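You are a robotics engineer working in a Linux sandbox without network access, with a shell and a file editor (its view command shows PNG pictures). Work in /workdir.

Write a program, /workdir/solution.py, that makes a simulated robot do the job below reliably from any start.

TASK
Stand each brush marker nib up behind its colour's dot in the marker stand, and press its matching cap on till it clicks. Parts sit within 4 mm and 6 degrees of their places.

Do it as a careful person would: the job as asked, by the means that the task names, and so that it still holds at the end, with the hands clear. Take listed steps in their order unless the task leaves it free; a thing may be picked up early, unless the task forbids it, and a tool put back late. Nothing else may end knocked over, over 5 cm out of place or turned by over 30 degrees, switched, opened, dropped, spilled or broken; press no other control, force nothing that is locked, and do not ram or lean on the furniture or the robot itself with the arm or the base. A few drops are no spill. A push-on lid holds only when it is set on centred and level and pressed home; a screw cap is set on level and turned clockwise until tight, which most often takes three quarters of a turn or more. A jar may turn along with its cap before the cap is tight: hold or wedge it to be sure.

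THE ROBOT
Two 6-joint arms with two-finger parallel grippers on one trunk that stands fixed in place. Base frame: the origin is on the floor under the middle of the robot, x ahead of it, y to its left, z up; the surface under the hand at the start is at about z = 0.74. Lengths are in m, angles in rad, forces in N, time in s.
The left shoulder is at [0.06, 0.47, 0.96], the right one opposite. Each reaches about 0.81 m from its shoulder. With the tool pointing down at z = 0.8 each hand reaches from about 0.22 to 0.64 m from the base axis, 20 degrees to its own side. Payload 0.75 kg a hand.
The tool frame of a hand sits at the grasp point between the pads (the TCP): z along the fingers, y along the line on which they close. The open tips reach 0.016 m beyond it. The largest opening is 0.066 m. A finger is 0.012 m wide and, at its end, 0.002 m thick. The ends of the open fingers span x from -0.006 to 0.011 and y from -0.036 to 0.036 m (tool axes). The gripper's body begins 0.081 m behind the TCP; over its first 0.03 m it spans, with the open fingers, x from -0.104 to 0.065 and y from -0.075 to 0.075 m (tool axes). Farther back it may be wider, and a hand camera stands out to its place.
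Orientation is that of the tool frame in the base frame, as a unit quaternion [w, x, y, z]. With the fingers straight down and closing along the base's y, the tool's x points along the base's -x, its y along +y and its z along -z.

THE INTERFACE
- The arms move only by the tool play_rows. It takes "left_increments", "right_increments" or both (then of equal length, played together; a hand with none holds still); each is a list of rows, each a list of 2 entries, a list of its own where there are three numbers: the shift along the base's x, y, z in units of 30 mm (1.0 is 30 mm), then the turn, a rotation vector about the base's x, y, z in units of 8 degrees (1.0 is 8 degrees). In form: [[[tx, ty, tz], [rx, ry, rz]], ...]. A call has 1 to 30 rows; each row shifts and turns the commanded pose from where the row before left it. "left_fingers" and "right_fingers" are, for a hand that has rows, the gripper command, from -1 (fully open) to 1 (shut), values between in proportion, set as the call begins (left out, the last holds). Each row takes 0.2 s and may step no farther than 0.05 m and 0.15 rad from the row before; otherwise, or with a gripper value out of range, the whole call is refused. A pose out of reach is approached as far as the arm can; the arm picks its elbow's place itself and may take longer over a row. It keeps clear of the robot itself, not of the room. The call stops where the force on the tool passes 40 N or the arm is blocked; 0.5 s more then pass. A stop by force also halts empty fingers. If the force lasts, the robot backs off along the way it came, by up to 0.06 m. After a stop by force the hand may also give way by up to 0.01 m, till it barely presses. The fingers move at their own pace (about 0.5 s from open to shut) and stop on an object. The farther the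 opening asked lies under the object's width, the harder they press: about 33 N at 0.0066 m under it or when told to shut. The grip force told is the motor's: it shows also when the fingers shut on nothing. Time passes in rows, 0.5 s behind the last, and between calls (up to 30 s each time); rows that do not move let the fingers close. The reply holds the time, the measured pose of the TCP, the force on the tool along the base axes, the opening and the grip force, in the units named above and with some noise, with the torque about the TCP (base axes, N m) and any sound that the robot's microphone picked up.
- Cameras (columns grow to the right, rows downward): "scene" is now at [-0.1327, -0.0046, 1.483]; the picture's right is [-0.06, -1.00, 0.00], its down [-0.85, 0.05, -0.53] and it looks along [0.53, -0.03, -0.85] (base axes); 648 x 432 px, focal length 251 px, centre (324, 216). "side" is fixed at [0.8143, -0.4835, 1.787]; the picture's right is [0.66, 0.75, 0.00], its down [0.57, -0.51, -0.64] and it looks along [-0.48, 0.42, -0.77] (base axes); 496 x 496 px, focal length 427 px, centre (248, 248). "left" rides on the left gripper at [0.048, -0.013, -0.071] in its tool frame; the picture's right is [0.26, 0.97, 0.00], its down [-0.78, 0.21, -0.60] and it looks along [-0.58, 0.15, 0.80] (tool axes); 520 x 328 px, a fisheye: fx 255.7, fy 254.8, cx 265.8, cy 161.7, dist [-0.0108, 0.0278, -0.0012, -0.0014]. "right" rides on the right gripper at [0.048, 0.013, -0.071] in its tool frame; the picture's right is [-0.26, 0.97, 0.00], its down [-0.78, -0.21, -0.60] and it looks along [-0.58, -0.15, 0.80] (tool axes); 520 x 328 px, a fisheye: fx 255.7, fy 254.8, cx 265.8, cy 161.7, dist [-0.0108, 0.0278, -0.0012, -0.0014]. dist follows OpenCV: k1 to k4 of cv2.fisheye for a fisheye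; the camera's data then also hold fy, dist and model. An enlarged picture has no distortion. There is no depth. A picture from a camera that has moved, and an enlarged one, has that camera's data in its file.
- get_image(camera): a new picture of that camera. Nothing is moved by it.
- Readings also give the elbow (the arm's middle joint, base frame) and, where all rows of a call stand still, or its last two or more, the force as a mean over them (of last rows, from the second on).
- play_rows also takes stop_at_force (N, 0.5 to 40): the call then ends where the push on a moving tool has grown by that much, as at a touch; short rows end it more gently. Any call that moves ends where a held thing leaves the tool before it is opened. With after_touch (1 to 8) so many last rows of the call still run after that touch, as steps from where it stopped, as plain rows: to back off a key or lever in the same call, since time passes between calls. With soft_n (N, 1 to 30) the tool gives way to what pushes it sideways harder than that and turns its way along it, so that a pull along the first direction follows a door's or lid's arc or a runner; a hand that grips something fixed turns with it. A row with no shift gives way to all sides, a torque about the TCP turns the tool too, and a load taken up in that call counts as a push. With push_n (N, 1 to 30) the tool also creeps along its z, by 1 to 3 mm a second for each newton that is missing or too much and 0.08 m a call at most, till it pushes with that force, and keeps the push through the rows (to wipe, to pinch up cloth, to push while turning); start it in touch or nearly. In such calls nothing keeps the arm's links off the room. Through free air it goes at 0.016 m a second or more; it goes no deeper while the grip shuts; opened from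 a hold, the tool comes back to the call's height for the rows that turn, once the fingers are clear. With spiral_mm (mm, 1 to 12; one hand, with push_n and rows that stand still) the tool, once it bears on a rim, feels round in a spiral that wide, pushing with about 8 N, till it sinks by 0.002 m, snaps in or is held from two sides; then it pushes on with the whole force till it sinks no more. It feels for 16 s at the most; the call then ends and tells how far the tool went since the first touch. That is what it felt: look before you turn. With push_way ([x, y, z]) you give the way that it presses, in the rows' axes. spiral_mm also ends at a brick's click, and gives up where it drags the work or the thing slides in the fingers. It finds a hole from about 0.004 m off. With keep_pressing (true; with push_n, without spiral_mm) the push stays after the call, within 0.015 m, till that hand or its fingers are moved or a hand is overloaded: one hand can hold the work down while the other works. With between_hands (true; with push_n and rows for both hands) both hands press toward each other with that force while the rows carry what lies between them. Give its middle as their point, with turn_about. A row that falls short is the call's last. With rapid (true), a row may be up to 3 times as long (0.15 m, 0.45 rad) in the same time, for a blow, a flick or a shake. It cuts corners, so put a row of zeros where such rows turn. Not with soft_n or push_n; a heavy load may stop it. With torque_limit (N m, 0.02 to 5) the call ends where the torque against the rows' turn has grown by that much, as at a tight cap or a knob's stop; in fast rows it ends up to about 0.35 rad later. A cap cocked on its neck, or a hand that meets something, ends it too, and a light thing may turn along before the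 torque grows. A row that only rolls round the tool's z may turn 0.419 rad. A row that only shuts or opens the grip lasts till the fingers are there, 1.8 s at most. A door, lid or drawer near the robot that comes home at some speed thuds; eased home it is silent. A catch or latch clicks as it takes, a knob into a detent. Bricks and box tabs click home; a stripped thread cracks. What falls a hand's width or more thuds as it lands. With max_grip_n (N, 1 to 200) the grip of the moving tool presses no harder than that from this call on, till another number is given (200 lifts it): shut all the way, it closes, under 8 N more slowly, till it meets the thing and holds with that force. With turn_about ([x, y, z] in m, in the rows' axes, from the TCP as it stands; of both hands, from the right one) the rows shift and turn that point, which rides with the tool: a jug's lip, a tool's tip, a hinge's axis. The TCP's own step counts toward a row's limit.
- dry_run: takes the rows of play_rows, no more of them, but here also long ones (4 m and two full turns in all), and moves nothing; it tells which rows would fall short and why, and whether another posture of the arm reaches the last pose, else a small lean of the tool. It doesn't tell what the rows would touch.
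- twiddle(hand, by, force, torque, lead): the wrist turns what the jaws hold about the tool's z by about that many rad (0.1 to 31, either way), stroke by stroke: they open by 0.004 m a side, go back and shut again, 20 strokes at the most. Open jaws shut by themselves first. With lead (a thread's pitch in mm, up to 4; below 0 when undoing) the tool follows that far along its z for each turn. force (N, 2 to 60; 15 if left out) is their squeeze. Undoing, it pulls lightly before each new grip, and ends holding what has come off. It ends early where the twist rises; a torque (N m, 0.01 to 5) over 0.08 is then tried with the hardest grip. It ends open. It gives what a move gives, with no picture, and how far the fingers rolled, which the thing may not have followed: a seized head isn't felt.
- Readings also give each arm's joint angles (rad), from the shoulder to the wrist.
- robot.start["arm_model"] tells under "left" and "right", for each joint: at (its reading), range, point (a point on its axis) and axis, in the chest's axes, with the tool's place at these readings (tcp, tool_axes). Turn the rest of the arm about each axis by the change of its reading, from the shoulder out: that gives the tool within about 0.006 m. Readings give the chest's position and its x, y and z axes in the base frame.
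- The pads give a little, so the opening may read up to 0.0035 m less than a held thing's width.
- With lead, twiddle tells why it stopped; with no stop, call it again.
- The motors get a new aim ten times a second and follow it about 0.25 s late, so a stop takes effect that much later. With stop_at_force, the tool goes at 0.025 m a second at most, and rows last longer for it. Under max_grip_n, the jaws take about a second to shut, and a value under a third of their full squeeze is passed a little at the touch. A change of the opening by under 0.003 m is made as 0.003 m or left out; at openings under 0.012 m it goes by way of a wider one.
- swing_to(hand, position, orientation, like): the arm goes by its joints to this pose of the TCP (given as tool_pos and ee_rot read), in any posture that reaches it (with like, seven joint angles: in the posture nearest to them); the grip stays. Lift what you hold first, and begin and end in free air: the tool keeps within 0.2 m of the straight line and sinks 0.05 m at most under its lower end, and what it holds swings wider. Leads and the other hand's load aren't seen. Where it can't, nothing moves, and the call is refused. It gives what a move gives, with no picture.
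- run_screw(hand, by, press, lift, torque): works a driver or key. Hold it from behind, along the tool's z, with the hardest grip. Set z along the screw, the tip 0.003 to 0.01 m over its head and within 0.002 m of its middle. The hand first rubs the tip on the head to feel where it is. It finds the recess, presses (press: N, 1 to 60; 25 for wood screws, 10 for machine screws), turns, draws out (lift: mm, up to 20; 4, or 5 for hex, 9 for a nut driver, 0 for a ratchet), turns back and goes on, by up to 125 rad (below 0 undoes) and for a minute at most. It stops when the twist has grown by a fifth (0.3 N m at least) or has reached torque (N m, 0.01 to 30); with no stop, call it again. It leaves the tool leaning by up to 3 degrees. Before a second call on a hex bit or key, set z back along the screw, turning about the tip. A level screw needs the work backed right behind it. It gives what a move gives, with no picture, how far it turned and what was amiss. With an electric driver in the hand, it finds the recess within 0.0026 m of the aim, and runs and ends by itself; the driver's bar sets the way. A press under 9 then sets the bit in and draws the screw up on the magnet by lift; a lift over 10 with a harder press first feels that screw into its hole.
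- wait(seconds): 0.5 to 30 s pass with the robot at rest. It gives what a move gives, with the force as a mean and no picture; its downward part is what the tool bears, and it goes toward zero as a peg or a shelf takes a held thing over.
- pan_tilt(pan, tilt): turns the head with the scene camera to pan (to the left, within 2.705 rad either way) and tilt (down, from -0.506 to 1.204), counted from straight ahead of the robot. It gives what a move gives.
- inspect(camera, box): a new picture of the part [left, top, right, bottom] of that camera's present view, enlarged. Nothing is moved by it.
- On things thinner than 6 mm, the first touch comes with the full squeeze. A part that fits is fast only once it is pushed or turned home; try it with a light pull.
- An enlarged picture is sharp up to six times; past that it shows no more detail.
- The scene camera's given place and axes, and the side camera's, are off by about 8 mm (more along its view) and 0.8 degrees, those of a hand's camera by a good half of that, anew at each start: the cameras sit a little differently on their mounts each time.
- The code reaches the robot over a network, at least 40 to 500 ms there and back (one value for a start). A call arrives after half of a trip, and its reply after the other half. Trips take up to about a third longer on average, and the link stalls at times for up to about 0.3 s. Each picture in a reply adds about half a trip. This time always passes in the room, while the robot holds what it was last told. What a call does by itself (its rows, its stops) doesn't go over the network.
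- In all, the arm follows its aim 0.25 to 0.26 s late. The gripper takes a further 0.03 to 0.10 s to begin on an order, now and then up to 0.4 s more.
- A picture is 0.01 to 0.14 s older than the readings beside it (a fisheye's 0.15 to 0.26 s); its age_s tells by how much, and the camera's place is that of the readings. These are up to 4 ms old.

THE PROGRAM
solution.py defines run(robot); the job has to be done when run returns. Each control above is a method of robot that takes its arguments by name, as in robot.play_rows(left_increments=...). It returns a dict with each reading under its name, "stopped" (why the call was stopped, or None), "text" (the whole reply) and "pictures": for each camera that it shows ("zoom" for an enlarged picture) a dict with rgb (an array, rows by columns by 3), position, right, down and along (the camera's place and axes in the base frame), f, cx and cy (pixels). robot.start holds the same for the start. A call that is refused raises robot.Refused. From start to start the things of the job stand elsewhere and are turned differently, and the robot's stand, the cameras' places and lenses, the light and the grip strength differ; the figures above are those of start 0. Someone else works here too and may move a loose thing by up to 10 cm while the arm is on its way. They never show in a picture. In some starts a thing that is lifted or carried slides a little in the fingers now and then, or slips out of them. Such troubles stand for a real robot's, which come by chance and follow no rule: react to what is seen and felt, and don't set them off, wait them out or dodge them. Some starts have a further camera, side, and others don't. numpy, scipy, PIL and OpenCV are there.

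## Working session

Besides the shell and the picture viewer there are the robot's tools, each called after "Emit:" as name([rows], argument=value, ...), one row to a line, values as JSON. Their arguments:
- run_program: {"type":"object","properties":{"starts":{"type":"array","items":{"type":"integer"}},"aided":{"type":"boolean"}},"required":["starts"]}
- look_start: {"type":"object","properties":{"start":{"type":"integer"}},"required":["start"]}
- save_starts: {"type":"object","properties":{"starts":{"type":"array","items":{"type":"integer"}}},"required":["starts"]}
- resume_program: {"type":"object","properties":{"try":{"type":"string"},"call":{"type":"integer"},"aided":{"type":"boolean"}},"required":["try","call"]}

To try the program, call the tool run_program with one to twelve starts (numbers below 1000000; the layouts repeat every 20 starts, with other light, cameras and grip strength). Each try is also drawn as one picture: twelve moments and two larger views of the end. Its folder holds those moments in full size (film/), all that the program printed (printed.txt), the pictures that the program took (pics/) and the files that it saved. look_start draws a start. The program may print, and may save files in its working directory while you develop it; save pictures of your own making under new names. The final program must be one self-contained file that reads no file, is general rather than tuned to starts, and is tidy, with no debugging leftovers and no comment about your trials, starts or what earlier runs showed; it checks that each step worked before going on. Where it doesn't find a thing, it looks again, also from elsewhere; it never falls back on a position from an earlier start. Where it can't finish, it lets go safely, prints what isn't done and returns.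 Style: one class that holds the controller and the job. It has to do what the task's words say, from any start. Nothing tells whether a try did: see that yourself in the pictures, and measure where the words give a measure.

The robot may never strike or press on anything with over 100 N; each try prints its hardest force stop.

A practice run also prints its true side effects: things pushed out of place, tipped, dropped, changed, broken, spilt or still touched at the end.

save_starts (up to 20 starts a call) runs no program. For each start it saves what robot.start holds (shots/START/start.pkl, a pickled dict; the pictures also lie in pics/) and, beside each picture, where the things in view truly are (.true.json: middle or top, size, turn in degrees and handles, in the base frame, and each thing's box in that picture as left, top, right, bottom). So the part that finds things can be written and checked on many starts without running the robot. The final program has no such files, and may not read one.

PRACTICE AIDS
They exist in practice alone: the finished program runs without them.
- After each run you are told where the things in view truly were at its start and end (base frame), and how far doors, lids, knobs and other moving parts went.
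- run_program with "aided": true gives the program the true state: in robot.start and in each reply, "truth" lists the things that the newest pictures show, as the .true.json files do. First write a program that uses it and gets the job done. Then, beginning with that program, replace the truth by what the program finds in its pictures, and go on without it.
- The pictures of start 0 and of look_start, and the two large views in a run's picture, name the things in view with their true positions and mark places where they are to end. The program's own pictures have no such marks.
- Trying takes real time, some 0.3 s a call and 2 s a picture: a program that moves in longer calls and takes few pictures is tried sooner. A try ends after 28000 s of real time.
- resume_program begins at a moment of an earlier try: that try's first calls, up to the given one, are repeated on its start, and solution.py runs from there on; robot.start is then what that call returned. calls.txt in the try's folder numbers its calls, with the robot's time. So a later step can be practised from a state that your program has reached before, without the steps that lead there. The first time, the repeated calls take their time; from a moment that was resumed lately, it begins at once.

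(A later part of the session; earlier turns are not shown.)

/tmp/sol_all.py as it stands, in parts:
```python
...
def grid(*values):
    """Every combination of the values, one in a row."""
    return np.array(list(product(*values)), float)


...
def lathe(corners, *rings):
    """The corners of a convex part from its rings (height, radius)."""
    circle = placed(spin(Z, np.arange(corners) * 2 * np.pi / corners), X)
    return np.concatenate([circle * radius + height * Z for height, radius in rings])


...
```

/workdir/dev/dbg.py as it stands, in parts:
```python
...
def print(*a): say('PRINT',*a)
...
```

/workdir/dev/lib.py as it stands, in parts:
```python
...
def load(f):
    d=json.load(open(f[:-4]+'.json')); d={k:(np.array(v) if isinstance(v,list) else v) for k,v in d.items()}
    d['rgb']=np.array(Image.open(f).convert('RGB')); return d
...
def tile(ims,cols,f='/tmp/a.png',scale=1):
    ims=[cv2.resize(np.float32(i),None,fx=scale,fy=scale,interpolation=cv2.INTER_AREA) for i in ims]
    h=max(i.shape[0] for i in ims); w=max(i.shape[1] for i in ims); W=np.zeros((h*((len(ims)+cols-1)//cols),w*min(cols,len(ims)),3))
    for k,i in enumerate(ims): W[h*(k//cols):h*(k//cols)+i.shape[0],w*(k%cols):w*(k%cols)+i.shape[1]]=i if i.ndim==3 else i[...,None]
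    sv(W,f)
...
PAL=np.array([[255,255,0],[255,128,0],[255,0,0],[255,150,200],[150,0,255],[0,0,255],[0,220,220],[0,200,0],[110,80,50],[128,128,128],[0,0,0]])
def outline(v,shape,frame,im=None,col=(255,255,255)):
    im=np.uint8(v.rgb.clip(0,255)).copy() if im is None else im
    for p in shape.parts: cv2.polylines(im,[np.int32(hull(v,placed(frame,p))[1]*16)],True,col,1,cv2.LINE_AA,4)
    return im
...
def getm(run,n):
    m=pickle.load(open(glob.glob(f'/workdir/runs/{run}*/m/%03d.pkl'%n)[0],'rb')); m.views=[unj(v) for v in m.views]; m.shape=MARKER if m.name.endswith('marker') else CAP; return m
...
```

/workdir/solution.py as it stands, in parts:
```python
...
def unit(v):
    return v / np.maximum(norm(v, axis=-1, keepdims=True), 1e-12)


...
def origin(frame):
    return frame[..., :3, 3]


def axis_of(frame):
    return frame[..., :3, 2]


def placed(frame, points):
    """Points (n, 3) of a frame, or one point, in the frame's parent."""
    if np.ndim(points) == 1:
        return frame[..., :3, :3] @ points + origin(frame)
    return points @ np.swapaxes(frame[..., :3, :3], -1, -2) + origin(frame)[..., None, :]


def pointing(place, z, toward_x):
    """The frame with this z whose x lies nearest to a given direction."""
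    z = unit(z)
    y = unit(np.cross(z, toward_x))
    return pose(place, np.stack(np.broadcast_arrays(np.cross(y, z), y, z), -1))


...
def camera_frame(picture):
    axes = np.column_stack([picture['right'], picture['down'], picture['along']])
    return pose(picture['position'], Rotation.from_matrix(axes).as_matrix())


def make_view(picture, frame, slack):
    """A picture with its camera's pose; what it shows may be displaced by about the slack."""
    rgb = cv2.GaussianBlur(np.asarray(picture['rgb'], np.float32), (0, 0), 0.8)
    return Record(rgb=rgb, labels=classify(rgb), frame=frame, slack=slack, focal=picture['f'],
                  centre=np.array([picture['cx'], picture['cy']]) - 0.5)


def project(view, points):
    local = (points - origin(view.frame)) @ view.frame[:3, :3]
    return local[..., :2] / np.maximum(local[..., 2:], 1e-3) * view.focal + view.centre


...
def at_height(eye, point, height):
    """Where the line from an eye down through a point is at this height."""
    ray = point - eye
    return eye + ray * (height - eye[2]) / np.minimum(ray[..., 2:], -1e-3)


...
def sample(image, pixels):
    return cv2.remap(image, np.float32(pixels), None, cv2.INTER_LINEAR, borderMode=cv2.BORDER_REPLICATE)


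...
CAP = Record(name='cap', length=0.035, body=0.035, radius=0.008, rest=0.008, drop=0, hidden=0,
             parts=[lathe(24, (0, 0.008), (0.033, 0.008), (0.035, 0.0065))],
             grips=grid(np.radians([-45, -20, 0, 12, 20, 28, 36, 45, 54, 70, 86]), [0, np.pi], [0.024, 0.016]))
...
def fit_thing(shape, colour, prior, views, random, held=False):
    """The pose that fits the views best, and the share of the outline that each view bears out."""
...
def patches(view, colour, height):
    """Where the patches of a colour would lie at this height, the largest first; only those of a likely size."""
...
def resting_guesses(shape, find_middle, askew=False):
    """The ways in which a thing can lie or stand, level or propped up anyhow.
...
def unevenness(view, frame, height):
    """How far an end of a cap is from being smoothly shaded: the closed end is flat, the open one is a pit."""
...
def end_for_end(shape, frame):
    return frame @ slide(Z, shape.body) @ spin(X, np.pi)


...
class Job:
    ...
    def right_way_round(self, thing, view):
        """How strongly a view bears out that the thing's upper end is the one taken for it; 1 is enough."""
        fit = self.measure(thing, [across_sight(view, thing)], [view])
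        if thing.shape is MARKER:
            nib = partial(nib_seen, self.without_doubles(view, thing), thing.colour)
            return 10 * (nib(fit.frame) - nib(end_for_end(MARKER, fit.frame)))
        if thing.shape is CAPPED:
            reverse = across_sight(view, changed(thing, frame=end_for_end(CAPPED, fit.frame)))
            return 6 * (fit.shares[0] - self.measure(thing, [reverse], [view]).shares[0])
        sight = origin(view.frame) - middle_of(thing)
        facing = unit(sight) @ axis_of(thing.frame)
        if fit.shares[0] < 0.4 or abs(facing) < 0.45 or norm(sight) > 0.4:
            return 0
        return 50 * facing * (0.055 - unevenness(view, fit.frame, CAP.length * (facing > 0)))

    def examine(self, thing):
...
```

View /tmp/b.png

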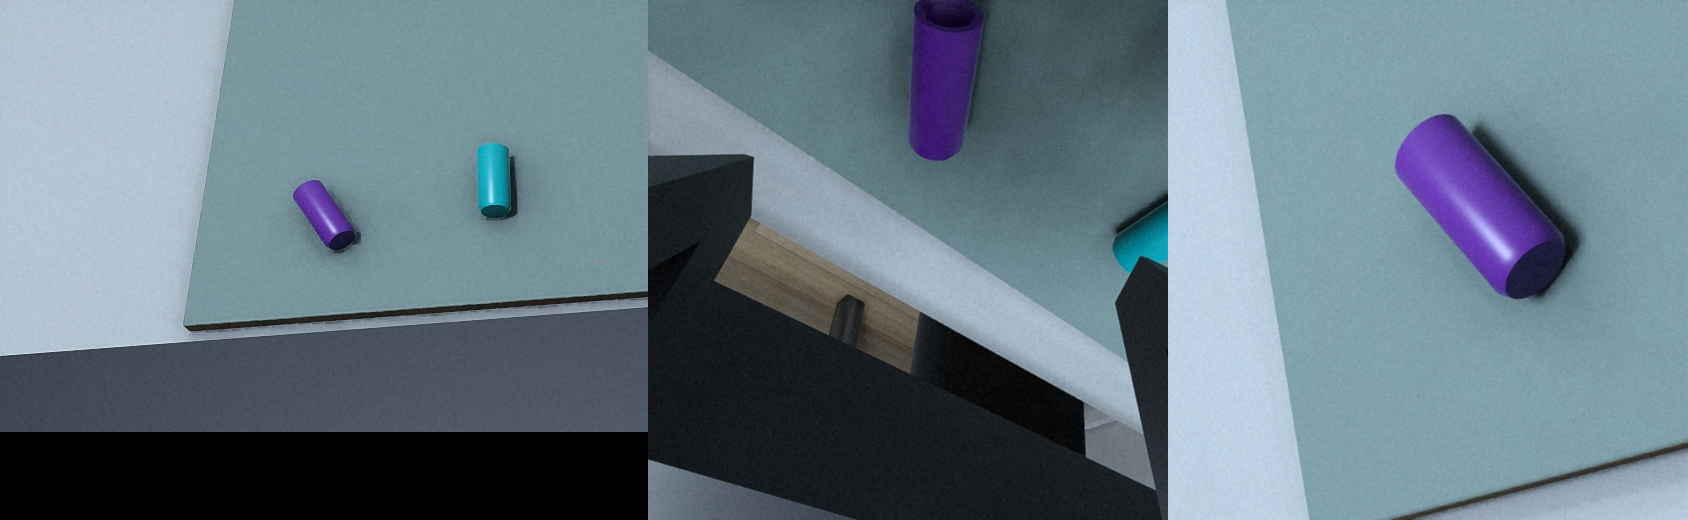

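```bash
cd /workdir && ls /tmp/t*.py; grep -l "ends.pkl" /tmp/*.py; cat /tmp/t6.py; echo ------; cat /tmp/t5.py; grep -n "^def sample" -A8 solution.py; grep -n "^def make_view" -A16 solution.py; grep -n "^CAP" -A3 solution.py; grep -n "^def fit_thing" -A45 solution.py; grep -n "^def resting_guesses" -A25 solution.py
```

```text
/tmp/t.py
/tmp/t1.py
/tmp/t2.py
/tmp/t3.py
/tmp/t4.py
/tmp/t5.py
/tmp/t6.py
/tmp/t7.py
/tmp/t6.py
/tmp/t7.py
import os; os.environ['OMP_NUM_THREADS']=os.environ['OPENBLAS_NUM_THREADS']='1'
import sys; sys.path.insert(0,'/workdir/dev')
from lib import *
cv2.setNumThreads(1)
from multiprocessing import Pool
G=np.stack([*np.meshgrid(*[np.linspace(-.012,.012,49)]*2),np.zeros((49,49))],-1)
def rec(v,fit,colour,tag):
    f=fit.frame; sight=origin(v.frame)-placed(f,CAP.length/2*Z); facing=unit(sight)@axis_of(f)
    if fit.shares[0]<.4 or abs(facing)<.45 or norm(sight)>.4: return None
    h=CAP.length*(facing>0); end=pointing(placed(f,h*Z),axis_of(f)*np.sign(facing),sight)
    return Record(tag=tag,colour=colour,facing=abs(facing),u=unevenness(v,f,h),patch=sample(v.rgb,project(v,placed(end,G.reshape(-1,3))).reshape(49,49,2)),up=abs(f[2,2])>.7)
def job(a):
    m=getm(*a); return rec(m.views[0],m.fit,m.colour,a)
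A=[]
for f in sorted(glob.glob('/workdir/runs/02[0-6]_*/log.txt')):
    A+=[(f.split('/')[3]+'/../'+f.split('/')[3],int(n)) for n in re.findall(r' m(\d+) right_way_round \w+ cap',open(f).read())]
with Pool() as P: R=[r for r in P.map(job,A,8) if r]
for n in (441,443,445,447,573):
    p=load('/workdir/runs/027_start219/pics/%d_zoom.png'%n); v=make_view(p,camera_frame(p),0); rng=np.random.default_rng(0); pl=patches(v,3,.748)[0]
    fit=max((fit_thing(CAP,3,g,[v],rng) for dz in(-.01,0,.01) for g in resting_guesses(CAP,lambda r:at_height(origin(v.frame),pl,.748+r+dz),True)),key=merit)
    r=rec(v,fit,3,('219',n)); print(n,fit.shares,r and (r.facing,r.u)); R+=[r]*bool(r)
pickle.dump(R,open('/tmp/ends.pkl','wb')); print(len(R))
------
import sys; sys.path.insert(0,'/workdir/dev')
from lib import *
def pick(firm,slid): return slid if merit(slid)>(1.08 if (slid.shares>.2).sum()>1 else 1.4)*merit(firm) else firm
for run,n in (('026_start109',92),('026_start109',103),('023_start48',28),('023_start48',107),('023_start49',92)):
    m,m2=getm(run,n),getm(run,n+1); out=[]
    for seed in range(10):
        rng=np.random.default_rng(seed); f=pick(*[fit_thing(sunk(MARKER),m.colour,k.priors[0],m.views,rng,True) for k in (m,m2)])
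        out.append(norm((origin(f.frame)-m.true.c)[:2])*1e3)
    print(run,n,m.who,m2.who,np.round(out,1))
272:def sample(image, pixels):
273-    return cv2.remap(image, np.float32(pixels), None, cv2.INTER_LINEAR, borderMode=cv2.BORDER_REPLICATE)
274-
275-
276-def find_edges(view, pixels, normals, reach, test):
277-    """Along each normal, the offset of the best edge whose two sides pass the test."""
278-    lines = pixels[:, None] + normals[:, None] * np.arange(-reach - 4, reach + 5)[:, None]
279-    rgb, seen = sample(view.rgb, lines), inside(view, lines)
280-    labels = classify(rgb)
241:def make_view(picture, frame, slack):
242-    """A picture with its camera's pose; what it shows may be displaced by about the slack."""
243-    rgb = cv2.GaussianBlur(np.asarray(picture['rgb'], np.float32), (0, 0), 0.8)
244-    return Record(rgb=rgb, labels=classify(rgb), frame=frame, slack=slack, focal=picture['f'],
245-                  centre=np.array([picture['cx'], picture['cy']]) - 0.5)
246-
247-
248-def project(view, points):
249-    local = (points - origin(view.frame)) @ view.frame[:3, :3]
250-    return local[..., :2] / np.maximum(local[..., 2:], 1e-3) * view.focal + view.centre
251-
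252-
253-def rays(view, pixels):
254-    flat = (pixels - view.centre) / view.focal
255-    return unit(np.concatenate([flat, np.ones_like(flat[..., :1])], -1) @ view.frame[:3, :3].T)
256-
257-
509:CAP = Record(name='cap', length=0.035, body=0.035, radius=0.008, rest=0.008, drop=0, hidden=0,
510-             parts=[lathe(24, (0, 0.008), (0.033, 0.008), (0.035, 0.0065))],
511-             grips=grid(np.radians([-45, -20, 0, 12, 20, 28, 36, 45, 54, 70, 86]), [0, np.pi], [0.024, 0.016]))
512:CAPPED = changed(MARKER, length=0.14, body=0.14, parts=[MARKER.parts[0], CAP.parts[0] + MARKER.body * Z])
513-
514-
515-def sunk(shape):
615:def fit_thing(shape, colour, prior, views, random, held=False):
616-    """The pose that fits the views best, and the share of the outline that each view bears out."""
617-    scores = likeness(shape, colour, views, origin(prior.frame))
618-
619-    def refined(start):
620-        x = np.r_[start, np.zeros(3 * len(views) * (len(views) > 1))]
621-        for reach in (0.003, 0.002, 0.001):
622-            marks = [thing_marks(view, shape, colour, frame, reach, held)
623-                     for view, frame in zip(views, as_seen(prior, x, views))]
624-            x, _, errors = solve(prior, x, marks, 1500 * reach)
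625-        borne_out = np.split(abs(errors) < 2, np.cumsum([len(m.points) for m in marks]))
626-        return Record(frame=varied(prior, x), likeness=scores(np.array(as_seen(prior, x, views))).diagonal(),
627-                      shares=np.array([good.sum() / m.sought for good, m in zip(borne_out, marks)]))
628-
629-    starts = [search(prior, scores, random)]
630-    if held:                                      # it most likely still sits as it was gripped
631-        starts.append(np.zeros(7))
632-    return max(map(refined, starts), key=merit)
633-
634-
635-def patches(view, colour, height):
636-    """Where the patches of a colour would lie at this height, the largest first; only those of a likely size."""
637-    mask = cv2.morphologyEx(np.uint8(view.labels == colour), cv2.MORPH_CLOSE, np.ones((3, 3)))
638-    _, _, stats, middles = cv2.connectedComponentsWithStats(mask)
639-    places = on_level(view, middles[1:], height)
640-    areas = stats[1:, 4] / np.array([pixels_per_metre(view, place) for place in places]) ** 2
641-    return [places[i] for i in np.argsort(-areas) if 6e-5 < areas[i] < 6e-3]
642-
643-
644-def resting_guesses(shape, find_middle, askew=False):
645-    """The ways in which a thing can lie or stand, level or propped up anyhow.
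646-
647-    find_middle gives the thing's place from the height of its middle over what it rests on.
648-    """
649-    headings = np.radians(range(0, 180 if shape is CAP else 360, 60))
650-    half = shape.body / 2
651-    frames = [*lying(shape, find_middle(shape.rest), headings), pose(find_middle(half) - half * Z)]
652-    shift, turn = (0.007, 0.007, 0.007 * askew), (0.3 * askew, 0.3 * askew, 0.4)
653-    return [guess(frame, pose(placed(frame, half * Z)), shift, turn) for frame in frames]
654-
655-
656-def across_sight(view, thing):
657-    """The guess that a thing lies a little to one side of where this view expects it."""
658-    middle = middle_of(thing)
659-    return guess(thing.frame, pointing(middle, middle - origin(view.frame), X), (0.003, 0.003, 0), (0, 0, 0.06))
660-
644:def resting_guesses(shape, find_middle, askew=False):
645-    """The ways in which a thing can lie or stand, level or propped up anyhow.
646-
647-    find_middle gives the thing's place from the height of its middle over what it rests on.
648-    """
649-    headings = np.radians(range(0, 180 if shape is CAP else 360, 60))
650-    half = shape.body / 2
651-    frames = [*lying(shape, find_middle(shape.rest), headings), pose(find_middle(half) - half * Z)]
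652-    shift, turn = (0.007, 0.007, 0.007 * askew), (0.3 * askew, 0.3 * askew, 0.4)
653-    return [guess(frame, pose(placed(frame, half * Z)), shift, turn) for frame in frames]
654-
655-
656-def across_sight(view, thing):
657-    """The guess that a thing lies a little to one side of where this view expects it."""
658-    middle = middle_of(thing)
659-    return guess(thing.frame, pointing(middle, middle - origin(view.frame), X), (0.003, 0.003, 0), (0, 0, 0.06))
660-
661-
662-def unevenness(view, frame, height):
663-    """How far an end of a cap is from being smoothly shaded: the closed end is flat, the open one is a pit."""
664-    disc = lathe(16, *[(height, radius) for radius in (0.0015, 0.0032, 0.0045, 0.0056)])
665-    shifts = grid(*[np.linspace(-0.0015, 0.0015, 7)] * 2, [0])
666-    light = np.log(sample(view.rgb, project(view, placed(frame, disc + shifts[:, None]))).max(-1) + 12)
667-    ramps = disc * [1, 1, 0] + Z
668-    return (light - light @ ramps @ np.linalg.pinv(ramps)).std(1).min()
669-
```

```bash
cd /workdir && cat dev/dbg.py dev/x5.py dev/mk.sh dev/final.py; sed -n 612,630p runs/028_start328/calls.txt
```

```text
import pickle,time,os,traceback
from PIL import Image
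np.set_printoptions(precision=1,suppress=True,linewidth=220)
MAXFAIL=12
LOG=open('log.txt','w')
def say(*a): __builtins__['print'](*a,file=LOG,flush=True) if isinstance(__builtins__,dict) else __builtins__.print(*a,file=LOG,flush=True)
def print(*a): say('PRINT',*a)
def pack(v): return v and Record(jpg=cv2.imencode('.jpg',np.uint8(v.rgb.round().clip(0,255)),[1,96,cv2.IMWRITE_JPEG_SAMPLING_FACTOR,cv2.IMWRITE_JPEG_SAMPLING_FACTOR_444])[1],frame=v.frame,slack=v.slack,focal=v.focal,centre=v.centre)
MIS=[]; _adj=adjust
def adjust(*a):
    r=_adj(*a); MIS.append(round(r[2],2)); return r
class Spy:
    def __init__(s,r): s.r=r; s.start=r.start; s.Refused=r.Refused; s.n=0; s.truth={}
    def __getattr__(s,k):
        def f(**a):
            s.n+=1; o=getattr(s.r,k)(**a); s.truth.update({t['name']:t for t in o.get('truth') or []}); return o
        return f
class Dbg(Job):
    n=0
    def __init__(s,r): super().__init__(Spy(r))
    def t(s): return '%.0f/%d'%(s.reading['time'],s.robot.n)
    def true(s,name):
        tr=s.robot.truth; t=tr.get(name.replace(' marker',' brush marker').replace(' cap',' marker cap'))
        if 'marker stand' in tr and not hasattr(s,'off'): s.off=origin(s.stand)-tr['marker stand']['centre']-[0,0,.022]
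        return t and hasattr(s,'off') and Record(c=t['centre']+s.off,tilt=t['tilt'],z=np.array(t['foot_top_z'])+s.off[2])
    def calibrate(s):
        super().calibrate(); s.true('x'); say(s.t(),'CAL',MIS[-1],'stand',origin(s.stand)*1e3,'yaw %.0f'%np.degrees(np.arctan2(s.stand[1,0],s.stand[0,0])))
    def measure(s,thing,priors,views):
        f=super().measure(thing,priors,views); prior=priors[0]; s.n+=1; tr=s.true(thing.name); os.makedirs('m',exist_ok=True)
        who=traceback.extract_stack(limit=2)[0].name
        pickle.dump(Record(name=thing.name,who=who,colour=thing.colour,state=thing.state,priors=priors,fit=f,true=tr,views=[pack(s.without_doubles(v,thing)) for v in views if v]),open('m/%03d.pkl'%s.n,'wb'))
        say(s.t(),' m%d'%s.n,who,thing.name,*(['d',twist_of(inv(prior.pivot)@f.frame@inv(prior.frame)@prior.pivot)[:3]*1e3 if who!='check_hold' else (origin(f.frame)-origin(prior.frame))*1e3,'turn %.1f'%np.degrees(norm(np.cross(axis_of(f.frame),axis_of(prior.frame))))] if len(priors)<3 else []),'tilt %.1f'%np.degrees(np.arccos(min(1,f.frame[2,2]))),'like',np.int32(f.likeness*100),'sh',np.int32(f.shares*100),*(['err',min([placed(g,thing.shape.length/2*Z)-tr.c for g in (f.frame,end_for_end(thing.shape,f.frame))],key=norm)*1e3,tr.tilt] if tr else []))
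        return f
    def right_way_round(s,thing,view):
        e=super().right_way_round(thing,view); say('    evidence %.1f'%e); return e
    def snap(s,tag):
        os.makedirs('s',exist_ok=True); pickle.dump({k:v for k,v in vars(s).items() if k not in('robot',)}|{'reading':{k:v for k,v in s.reading.items() if k!='pictures'},'cameras':{k:Record(**{**vars(c),'picture':{**c.picture,'rgb':np.zeros(c.picture['rgb'].shape[:2]+(0,))}}) for k,c in s.cameras.items()}},open('s/%04d_%s.pkl'%(s.robot.n,tag),'wb'))
    def advance(s,thing):
        say(s.t(),'ADV',thing.name,thing.state); super().advance(thing); say(s.t(),'  ->',thing.name,thing.state)
    def plan(s,thing):
        s.snap('plan'); t=time.process_time(); p=super().plan(thing)
        say(s.t(),'PLAN',thing.name,p.hand,'lean %.0f'%np.degrees(np.arcsin(-axis_of(p.tool)@axis_of(thing.frame))),'at',middle_of(thing)*100,'' if p.spot is None else 'via %s up %.0f'%(origin(p.spot)*100,p.spot[2,2]),'cpu %.1f'%(time.process_time()-t)); return p
    def follow_stand(s):
        d=super().follow_stand()
        if d>.0015: say(s.t(),' stand moved %.1f'%(d*1e3))
        return d
    def settle(s,hand,*a,**k):
        t=s.reading['time']; m=super().settle(hand,*a,**k); say(s.t(),' settle',m*1e3,'%.0fs'%(s.reading['time']-t)); return m
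    def travel(s,hand,goal,*a,**k):
        super().travel(hand,goal,*a,**k); d=steps_between(forward(hand,goal),forward(hand,s.joints(hand)))
        if norm(d[:3])>.014 or norm(d[3:])>.06: say(s.t(),' TRAVEL off',hand,d*1e3)
    def play(s,hand,aims,gap=None,**o):
        try: super().play(hand,aims,gap,**o)
        finally:
            r=s.reading; extra={k:v for k,v in r.items() if not k.startswith(('left','right','chest','head')) and k not in('time','text','truth','pictures','stops so far') and not k.startswith('stopped in') and v}
            if extra: say(s.t(),'  !',extra)
            w=[f.name for f in traceback.extract_stack(limit=5)]; load=s.arms[hand].load
            if s.letting and 'park' not in w: s.st(hand,'  let %s'%(placed(inv(s.letting[1]),origin(s.tool(hand)))*1e3),s.letting[0])
            for tag in ('lower','press','lift'):
                if tag in w: s.st(hand,'  '+tag+(' %s'%((placed(s.tool(hand),origin(load.hold))-origin(s.seat(load)))*1e3) if load and tag!='lift' else ' %s'%(origin(s.tool(hand))*1e3)),load and load.name or '')
    def let_go(s,hand,centred=None):
        s.letting=s.arms[hand].load and centred is not None and (s.arms[hand].load.name,centred); s.lets=0
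        try: super().let_go(hand,centred)
        finally: s.letting=None
    letting=None
    def st(s,hand,tag,name):
        r=s.reading; tr=s.true(name); say(s.t(),tag,'F',r[hand+'_force'],'gap',r[hand+'_finger_gap'],r[hand+'_finger_force'],*(['true',tr.c*1e3,tr.tilt,'in hand',placed(inv(s.tool(hand)),tr.c)*1e3] if tr else []))
    def attempt(s,name,step,*a,**k):
        def f():
            try: step(*a)
            except Exception as e: say(s.t(),'FAIL',name,e,[x.name for x in traceback.extract_tb(e.__traceback__)][2:]); s.snap('fail'); s.fails=getattr(s,'fails',0)+1; assert s.fails<MAXFAIL; raise
        return super().attempt(name,f,**k)
def run(robot):
    j=Dbg(robot); t=time.time()
    try: j.work()
    except Exception: say(traceback.format_exc())
    say(j.t(),'END',[(t.name,t.state) for t in j.things if t.state!='home'],'real %.0f cpu %.0f'%(time.time()-t,time.process_time()))
#!/bin/bash
cd /workdir; cat dev/p/*.py "$@" > solution.py; python3 -m py_compile solution.py && wc -l solution.py


def run(robot):
    Job(robot).work()
612 800.8 s inspect
613 802.6 s play_rows
614 809.4 s play_rows
615 812.0 s play_rows
616 813.8 s play_rows
617 813.9 s inspect
618 815.2 s play_rows
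619 816.4 s play_rows
620 817.4 s play_rows
621 820.2 s play_rows
622 822.2 s play_rows
623 824.3 s play_rows
624 824.4 s inspect
625 831.0 s play_rows
626 832.8 s play_rows
627 832.9 s inspect
628 833.1 s inspect
629 833.2 s inspect
630 833.4 s inspect
```

```bash
cd /workdir && cp solution.py dev/solution_028.py && cat > /tmp/t8.py <<'E'
import sys; sys.path.insert(0,'/workdir/dev')
from lib import *
ims=[]
for n in (657,659,661):
    p=load('/workdir/runs/028_start328/pics/%d_zoom.png'%n); v=make_view(p,camera_frame(p),0); pl=patches(v,4,.748)[0]
    for seed in range(3):
        rng=np.random.default_rng(seed)
        fit=max((fit_thing(CAP,4,g,[v],rng) for dz in(-.01,0,.01) for g in resting_guesses(CAP,lambda r:at_height(origin(v.frame),pl,.748+r+dz),False)),key=merit)
        f=fit.frame; sight=origin(v.frame)-placed(f,CAP.length/2*Z); facing=unit(sight)@axis_of(f); u=unevenness(v,f,CAP.length*(facing>0))
        print(n,seed,'mid',placed(f,CAP.length/2*Z),'ax',axis_of(f),fit.shares,'facing %.2f dist %.2f u %.3f ev %.2f'%(facing,norm(sight),u,50*abs(facing)*(.055-u)))
    ims.append(outline(v,CAP,f))
tile(ims,3,scale=.8)
E
python3 /tmp/t8.py
```

```text
657 0 mid [0.2797 0.2884 0.7555] ax [0. 0. 1.] [0.8966] facing 0.82 dist 0.89 u 0.049 ev 0.25
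657 1 mid [0.2797 0.2884 0.7555] ax [0. 0. 1.] [0.8966] facing 0.82 dist 0.89 u 0.049 ev 0.25
657 2 mid [0.2797 0.2884 0.7555] ax [0. 0. 1.] [0.8966] facing 0.82 dist 0.89 u 0.049 ev 0.25
659 0 mid [0.2846 0.2982 0.756 ] ax [0.905  0.4255 0.    ] [0.8305] facing 0.53 dist 0.15 u 0.083 ev -0.74
659 1 mid [0.2846 0.2982 0.756 ] ax [0.9049 0.4255 0.    ] [0.8305] facing 0.53 dist 0.15 u 0.083 ev -0.74
659 2 mid [0.2846 0.2982 0.756 ] ax [0.9051 0.4252 0.    ] [0.8305] facing 0.53 dist 0.15 u 0.083 ev -0.74
661 0 mid [0.3339 0.3037 0.756 ] ax [0.8643 0.5031 0.    ] [0.8305] facing -0.65 dist 0.31 u 0.071 ev -0.52
661 1 mid [0.3339 0.3037 0.756 ] ax [0.8647 0.5022 0.    ] [0.8475] facing -0.65 dist 0.31 u 0.071 ev -0.53
661 2 mid [0.3339 0.3037 0.756 ] ax [0.8637 0.504  0.    ] [0.8305] facing -0.65 dist 0.31 u 0.071 ev -0.51
```

View /tmp/a.png

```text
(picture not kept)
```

```bash
cd /workdir && md5sum solution.py && grep -n "^def classify" -A22 solution.py; grep -n "^def thing_marks" -A32 solution.py; grep -n "^def likeness" -A32 solution.py; cat > /tmp/t9.py <<'E'
import sys; sys.path.insert(0,'/workdir/dev')
from lib import *
ims=[]
for n in (657,659,661):
    p=load('/workdir/runs/028_start328/pics/%d_zoom.png'%n); v=make_view(p,camera_frame(p),0)
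    ims.append(PAL[v.labels])
    if n==661: print('end',v.rgb[270,368],v.rgb[280,360],'side',v.rgb[180,335],'lit',v.rgb[170,270],'mat',v.rgb[60,400])
    if n==657: print('end',v.rgb[240,341])
tile(ims,3,scale=.7)
E
python3 /tmp/t9.py
```

```text
29d64897d549705831ed7431472618a8  solution.py
224:def classify(rgb):
225-    hue, saturation, value = cv2.split(cv2.cvtColor(rgb, cv2.COLOR_RGB2HSV))
226-    labels = np.full(hue.shape, GREY, np.uint8)
227-    labels[(hue > 10) & (hue < 50) & (saturation > 0.25)] = WOOD
228-    for ranges, lit in ((GLEAM, value > 120), (PAINT, True)):
229-        for colour, (first, last, low, high) in enumerate(ranges):
230-            in_hue = (hue >= first) & (hue < last) | (hue < last - 360)
231-            labels[in_hue & (saturation > low) & (saturation <= high) & lit] = colour
232-    labels[value < 22] = DARK
233-    return labels
234-
235-
236-def camera_frame(picture):
237-    axes = np.column_stack([picture['right'], picture['down'], picture['along']])
238-    return pose(picture['position'], Rotation.from_matrix(axes).as_matrix())
239-
240-
241-def make_view(picture, frame, slack):
242-    """A picture with its camera's pose; what it shows may be displaced by about the slack."""
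243-    rgb = cv2.GaussianBlur(np.asarray(picture['rgb'], np.float32), (0, 0), 0.8)
244-    return Record(rgb=rgb, labels=classify(rgb), frame=frame, slack=slack, focal=picture['f'],
245-                  centre=np.array([picture['cx'], picture['cy']]) - 0.5)
246-
593:def thing_marks(view, shape, colour, frame, reach, held):
594-    """Edges of the right colour near the thing's outline; a held thing's edges to black are the fingers'."""
595-    scale = pixels_per_metre(view, placed(frame, shape.body / 2 * Z))
596-    points, normals = [], []
597-    for part in shape.parts:
598-        order, pixels = hull(view, placed(frame, part))
599-        loop = part[np.r_[order, order[0]]]
600-        arc = np.r_[0, np.cumsum(norm(np.diff(loop, axis=0), axis=1))]
601-        stations = np.arange(0.001, arc[-1], 0.002)
602-        points.append(np.column_stack([np.interp(stations, arc, column) for column in loop.T]))
603-        normals.append(unit(np.roll(pixels, -1, 0) - pixels)[np.searchsorted(arc, stations) - 1, ::-1] * [1, -1])
604-    points, normals = np.concatenate(points), np.concatenate(normals)
605-    pixels = project(view, placed(frame, points))
606-
607-    def test(inner, outer, inner_rgb, outer_rgb):
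608-        return (inner == colour) & (outer != colour) & (outer_rgb.max(-1) >= (45 if held else 12))
609-
610-    offsets, found = find_edges(view, pixels, normals, 2 + int(reach * scale), test)
611-    return Record(view=view, points=points[found], pixels=(pixels + normals * offsets[:, None])[found],
612-                  normals=normals[found], noise=0.3 + 0.0003 * scale, sought=len(points))
613-
614-
615-def fit_thing(shape, colour, prior, views, random, held=False):
616-    """The pose that fits the views best, and the share of the outline that each view bears out."""
617-    scores = likeness(shape, colour, views, origin(prior.frame))
618-
619-    def refined(start):
620-        x = np.r_[start, np.zeros(3 * len(views) * (len(views) > 1))]
621-        for reach in (0.003, 0.002, 0.001):
622-            marks = [thing_marks(view, shape, colour, frame, reach, held)
623-                     for view, frame in zip(views, as_seen(prior, x, views))]
624-            x, _, errors = solve(prior, x, marks, 1500 * reach)
625-        borne_out = np.split(abs(errors) < 2, np.cumsum([len(m.points) for m in marks]))
570:def likeness(shape, colour, views, near):
571-    """A function that tells, for poses, how well each view shows the thing there (up to about 1)."""
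572-    masks = [cv2.GaussianBlur(np.float32(view.labels == colour), (0, 0), 0.0015 * pixels_per_metre(view, near))
573-             for view in views]
574-
575-    def scores(frames):
576-        sides = [[sample(mask, project(view, points)) for points in probes(shape, frames, origin(view.frame))]
577-                 for view, mask in zip(views, masks)]
578-        return np.array([(within - outside).mean(-1) for within, outside in sides])
579-
580-    return scores
581-
582-
583-def search(prior, scores, random, count=500):
584-    """The best of many drawn poses, drawn ever closer round the good ones."""
585-    x = random.normal(size=(count, 7)) * np.linspace(0, 2, count)[:, None]
586-    for shrink in range(1, 9):
587-        best = x[np.argsort(0.004 * dot(x, x) - scores(varied(prior, x)).sum(0))[:20]]
588-        steps = random.normal(size=(300, 7)) * random.uniform(0, 0.7 ** shrink, (300, 1))
589-        x = np.concatenate([best, best.repeat(15, 0) + steps])
590-    return best[0]
591-
592-
593-def thing_marks(view, shape, colour, frame, reach, held):
594-    """Edges of the right colour near the thing's outline; a held thing's edges to black are the fingers'."""
595-    scale = pixels_per_metre(view, placed(frame, shape.body / 2 * Z))
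596-    points, normals = [], []
597-    for part in shape.parts:
598-        order, pixels = hull(view, placed(frame, part))
599-        loop = part[np.r_[order, order[0]]]
600-        arc = np.r_[0, np.cumsum(norm(np.diff(loop, axis=0), axis=1))]
601-        stations = np.arange(0.001, arc[-1], 0.002)
602-        points.append(np.column_stack([np.interp(stations, arc, column) for column in loop.T]))
end [23.2655 21.5057 49.7717]
end [31.319  29.2753 59.465 ] [28.7822 28.2899 56.9806] side [ 56.8144  35.0588 103.9973] lit [118.4415  82.3199 192.4093] mat [125.9044 157.1475 167.715 ]
```

View /tmp/a.png

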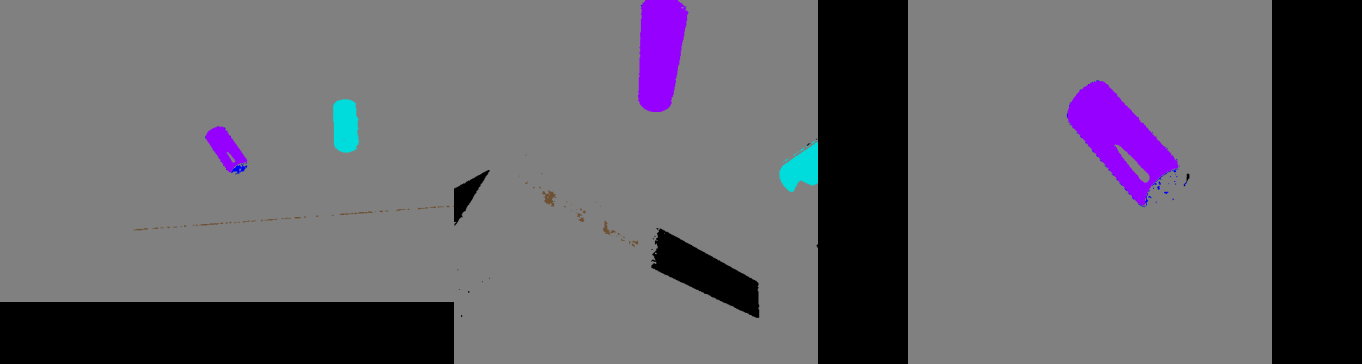

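```bash
cd /workdir && grep -n "^PAINT" -B2 -A8 solution.py; grep -n "^def pointing" -A8 solution.py; cat > /tmp/t10.py <<'E'
import os; os.environ['OMP_NUM_THREADS']=os.environ['OPENBLAS_NUM_THREADS']='1'
import sys,re; sys.path.insert(0,'/workdir/dev')
from lib import *
cv2.setNumThreads(1)
from multiprocessing import Pool
G=np.stack([*np.meshgrid(*[np.linspace(-.012,.012,49)]*2),np.zeros((49,49))],-1)
def rec(v,f,sh,colour,tag):
    sight=origin(v.frame)-placed(f,CAP.length/2*Z); facing=unit(sight)@axis_of(f)
    end=pointing(placed(f,CAP.length*Z),axis_of(f),sight)
    return Record(tag=tag,colour=colour,facing=facing,sh=sh,u=unevenness(v,f,CAP.length),patch=sample(v.rgb,project(v,placed(end,G.reshape(-1,3))).reshape(49,49,2)))
def job(a):
    m=getm(*a); v=m.views[0]
    if origin(v.frame)[2]<1.3 or origin(v.frame)[0]>0: return None
    return rec(v,m.fit.frame,m.fit.shares[0],m.colour,a)
A=[]
for f in sorted(glob.glob('/workdir/runs/02[0-6]_*/log.txt')):
    A+=[(f.split('/')[3]+'/../'+f.split('/')[3],int(n)) for n in re.findall(r' m(\d+) check_hold \w+ cap',open(f).read())[::2]]
with Pool() as P: R=[r for r in P.map(job,A,8) if r]
pickle.dump(R,open('/tmp/tops.pkl','wb'))
u=np.array([r.u for r in R]); print(len(R),np.percentile(u,[50,80,90,95,99,100]))
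S=sorted(R,key=lambda r:-r.u)[:120]
tile([r.patch for r in S],20,scale=1.6)
E
timeout 500 python3 /tmp/t10.py
```

```text
216-WOOD, GREY, DARK = 8, 9, 10
217-# For each colour, its ranges of hue and of saturation: in plain light, and where it gleams.
218:PAINT = ((41, 70, .62, 1), (14, 36, .72, 1), (345, 372, .6, 1), (305, 348, .25, .62),
219-         (252, 295, .42, 1), (210, 248, .55, 1), (168, 200, .55, 1), (95, 150, .42, 1))
220-GLEAM = ((45, 70, .42, 1), (10, 22, .45, 1), (351, 368, .42, 1), (305, 345, .22, .62),
221-         (252, 295, .32, 1), (215, 248, .38, 1), (172, 200, .4, 1), (105, 150, .33, 1))
222-
223-
224-def classify(rgb):
225-    hue, saturation, value = cv2.split(cv2.cvtColor(rgb, cv2.COLOR_RGB2HSV))
226-    labels = np.full(hue.shape, GREY, np.uint8)
79:def pointing(place, z, toward_x):
80-    """The frame with this z whose x lies nearest to a given direction."""
81-    z = unit(z)
82-    y = unit(np.cross(z, toward_x))
83-    return pose(place, np.stack(np.broadcast_arrays(np.cross(y, z), y, z), -1))
84-
85-
86-def grid(*values):
87-    """Every combination of the values, one in a row."""
572 [0.0793 0.1669 0.2183 0.267  0.3632 0.5054]
```

View /tmp/a.png

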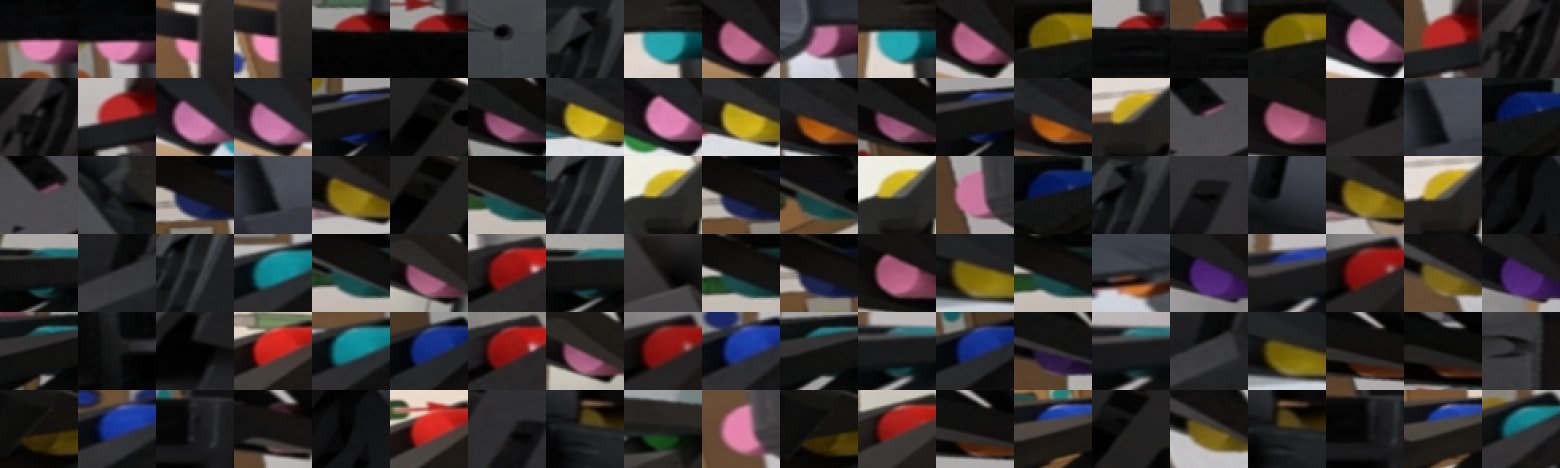

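```bash
cd /workdir && cat > /tmp/t11.py <<'E'
import os; os.environ['OMP_NUM_THREADS']=os.environ['OPENBLAS_NUM_THREADS']='1'
import sys; sys.path.insert(0,'/workdir/dev')
from lib import *
cv2.setNumThreads(1)
from multiprocessing import Pool
R=pickle.load(open('/tmp/ends.pkl','rb')); O={r.tag:r.u for r in pickle.load(open('/tmp/ends_old.pkl','rb'))}
def uu(v,f,h,d,ch):
    disc=lathe(16,*[(h,x) for x in (.0015,.0032,.0045,.0056)])
    shifts=grid(*[np.linspace(-.0015,.0015,7)]*2,[d*(1 if h else -1)])
    light=np.log(sample(v.rgb,project(v,placed(f,disc+shifts[:,None]))).max(-1)+12)
    B=disc*[1,1,0]+Z
    return (light-light@B@np.linalg.pinv(B)).std(1).min()
D=(0,.002,.004,.006,.008)
def prof(v,f):
    sight=origin(v.frame)-placed(f,CAP.length/2*Z); facing=unit(sight)@axis_of(f)
    return [abs(facing)]+[uu(v,f,CAP.length*(facing>0),d,0) for d in D]
def job(r):
    m=getm(*r.tag); return prof(m.views[0],m.fit.frame)
R=[r for r in R if r.tag[0]!='219']
with Pool() as P: U=np.array(P.map(job,R,8))
op=U[:,1]>.055
for k in range(1,6):
    s=U[:,1:k+1].min(1)
    print(D[k-1],'closed',np.percentile(s[~op],[50,95,99,100]).round(3),'open',np.percentile(s[op],[0,1,3,10,50]).round(3),op.sum(),(~op).sum())
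for run,n,c,mid in (('028_start328',659,4,0),('028_start328',661,4,0),('027_start219',441,3,0),('027_start219',443,3,0),('027_start219',445,3,0),('027_start219',447,3,0)):
    p=load('/workdir/runs/%s/pics/%d_zoom.png'%(run,n)); v=make_view(p,camera_frame(p),0); pl=patches(v,c,.748)[0]
    for dz in (0,.01,.02,.03):
        rng=np.random.default_rng(0)
        fit=max((fit_thing(CAP,c,g,[v],rng) for g in resting_guesses(CAP,lambda r:at_height(origin(v.frame),pl,.748+r+dz),False)[:3 if c==4 else 4]),key=merit)
        print(n,dz,fit.shares.round(2),np.round(prof(v,fit.frame),3))
E
timeout 500 python3 /tmp/t11.py
```

```text
0 closed [0.009 0.023 0.034 0.042] open [0.059 0.091 0.106 0.117 0.153] 96 291
0.002 closed [0.009 0.023 0.034 0.042] open [0.059 0.091 0.106 0.117 0.151] 96 291
0.004 closed [0.009 0.023 0.034 0.042] open [0.059 0.091 0.106 0.115 0.15 ] 96 291
0.006 closed [0.009 0.023 0.034 0.042] open [0.059 0.066 0.091 0.105 0.138] 96 291
0.008 closed [0.009 0.023 0.034 0.042] open [0.028 0.035 0.048 0.072 0.126] 96 291
659 0 [0.83] [0.535 0.077 0.083 0.083 0.089 0.091]
659 0.01 [0.36] [0.51  0.08  0.081 0.083 0.086 0.089]
659 0.02 [0.36] [0.504 0.116 0.118 0.12  0.122 0.129]
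659 0.03 [0.33] [0.492 0.144 0.151 0.168 0.177 0.173]
661 0 [0.81] [0.645 0.072 0.098 0.204 0.201 0.13 ]
661 0.01 [0.75] [0.639 0.105 0.203 0.206 0.09  0.024]
661 0.02 [0.71] [0.639 0.205 0.201 0.049 0.042 0.152]
661 0.03 [0.53] [0.638 0.202 0.072 0.084 0.21  0.214]
441 0 [0.8] [0.678 0.08  0.129 0.128 0.119 0.09 ]
441 0.01 [0.76] [0.692 0.117 0.131 0.126 0.119 0.083]
441 0.02 [0.36] [0.729 0.149 0.137 0.134 0.123 0.105]
441 0.03 [0.29] [0.717 0.171 0.126 0.104 0.1   0.083]
443 0 [0.93] [0.704 0.08  0.127 0.13  0.102 0.066]
443 0.01 [0.54] [0.714 0.11  0.132 0.131 0.099 0.074]
443 0.02 [0.37] [0.727 0.146 0.131 0.125 0.117 0.081]
443 0.03 [0.34] [0.734 0.199 0.139 0.123 0.115 0.084]
445 0 [0.93] [0.709 0.084 0.13  0.132 0.105 0.069]
445 0.01 [0.53] [0.718 0.119 0.139 0.136 0.107 0.075]
445 0.02 [0.41] [0.728 0.154 0.128 0.129 0.124 0.084]
445 0.03 [0.34] [0.739 0.2   0.149 0.131 0.126 0.091]
447 0 [0.87] [0.765 0.011 0.012 0.133 0.171 0.197]
447 0.01 [0.93] [0.781 0.012 0.014 0.135 0.168 0.173]
447 0.02 [0.45] [0.812 0.069 0.125 0.175 0.21  0.171]
447 0.03 [0.38] [0.797 0.071 0.077 0.127 0.154 0.182]
```

```bash
cd /workdir && python3 - <<'E'
import glob
def rep(old,new):
    hits=[f for f in glob.glob('dev/p/*.py') if old in open(f).read()]
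    assert len(hits)==1,(hits,old)
    s=open(hits[0]).read(); assert s.count(old)==1
    open(hits[0],'w').write(s.replace(old,new))
rep('''def unevenness(view, frame, height):
    """How far an end of a cap is from being smoothly shaded: the closed end is flat, the open one is a pit."""
    disc = lathe(16, *[(height, radius) for radius in (0.0015, 0.0032, 0.0045, 0.0056)])
    shifts = grid(*[np.linspace(-0.0015, 0.0015, 7)] * 2, [0])
''','''def unevenness(view, frame):
    """How far a cap's upper end is from being smoothly shaded: a closed end is flat, an open one is a pit.

    An end in deep shade loses its colour, so it may lie a little beyond the fitted outline.
    """
    disc = lathe(16, *[(CAP.length, radius) for radius in (0.0015, 0.0032, 0.0045, 0.0056)])
    shifts = grid(*[np.linspace(-0.0015, 0.0015, 7)] * 2, np.linspace(0, 0.005, 6))
''')
rep('''        return 50 * facing * (0.055 - unevenness(view, fit.frame, CAP.length * (facing > 0)))
''','''        near_end_up = fit.frame if facing > 0 else end_for_end(CAP, fit.frame)
        return np.clip(50 * facing * (0.055 - unevenness(view, near_end_up)), -1, 1)
''')
E
dev/mk.sh dev/final.py; diff dev/solution_028.py solution.py; cat > /tmp/t12.py <<'E'
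import os; os.environ['OMP_NUM_THREADS']=os.environ['OPENBLAS_NUM_THREADS']='1'
import sys; sys.path.insert(0,'/workdir/dev')
from lib import *
cv2.setNumThreads(1)
from multiprocessing import Pool
R=[r for r in pickle.load(open('/tmp/ends.pkl','rb')) if r.tag[0]!='219']
ns={}; exec(open('/workdir/dev/solution_028.py').read(),ns)
def job(r):
    m=getm(*r.tag); v,f=m.views[0],m.fit.frame
    facing=unit(origin(v.frame)-placed(f,CAP.length/2*Z))@axis_of(f)
    return ns['unevenness'](v,f,CAP.length*(facing>0)),unevenness(v,f if facing>0 else end_for_end(CAP,f))
with Pool() as P: U=np.array(P.map(job,R,8))
op=U[:,0]>.055; print('verdicts changed',((U[:,1]>.055)!=op).sum(),'of',len(U),'open min',np.sort(U[op,1])[:4],'closed max',U[~op,1].max())
E
python3 /tmp/t12.py; md5sum solution.py
```

```text
1628 solution.py
662,665c662,668
< def unevenness(view, frame, height):
<     """How far an end of a cap is from being smoothly shaded: the closed end is flat, the open one is a pit."""
<     disc = lathe(16, *[(height, radius) for radius in (0.0015, 0.0032, 0.0045, 0.0056)])
<     shifts = grid(*[np.linspace(-0.0015, 0.0015, 7)] * 2, [0])
---
> def unevenness(view, frame):
>     """How far a cap's upper end is from being smoothly shaded: a closed end is flat, an open one is a pit.
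> 
>     An end in deep shade loses its colour, so it may lie a little beyond the fitted outline.
>     """
>     disc = lathe(16, *[(CAP.length, radius) for radius in (0.0015, 0.0032, 0.0045, 0.0056)])
>     shifts = grid(*[np.linspace(-0.0015, 0.0015, 7)] * 2, np.linspace(0, 0.005, 6))
1180c1183,1184
<         return 50 * facing * (0.055 - unevenness(view, fit.frame, CAP.length * (facing > 0)))
---
>         near_end_up = fit.frame if facing > 0 else end_for_end(CAP, fit.frame)
>         return np.clip(50 * facing * (0.055 - unevenness(view, near_end_up)), -1, 1)
verdicts changed 0 of 387 open min [0.0588 0.087  0.0928 0.1009] closed max 0.042207355359186176
a8dd9b656f8d3dc3456ac3bdc8b28350  solution.py
```

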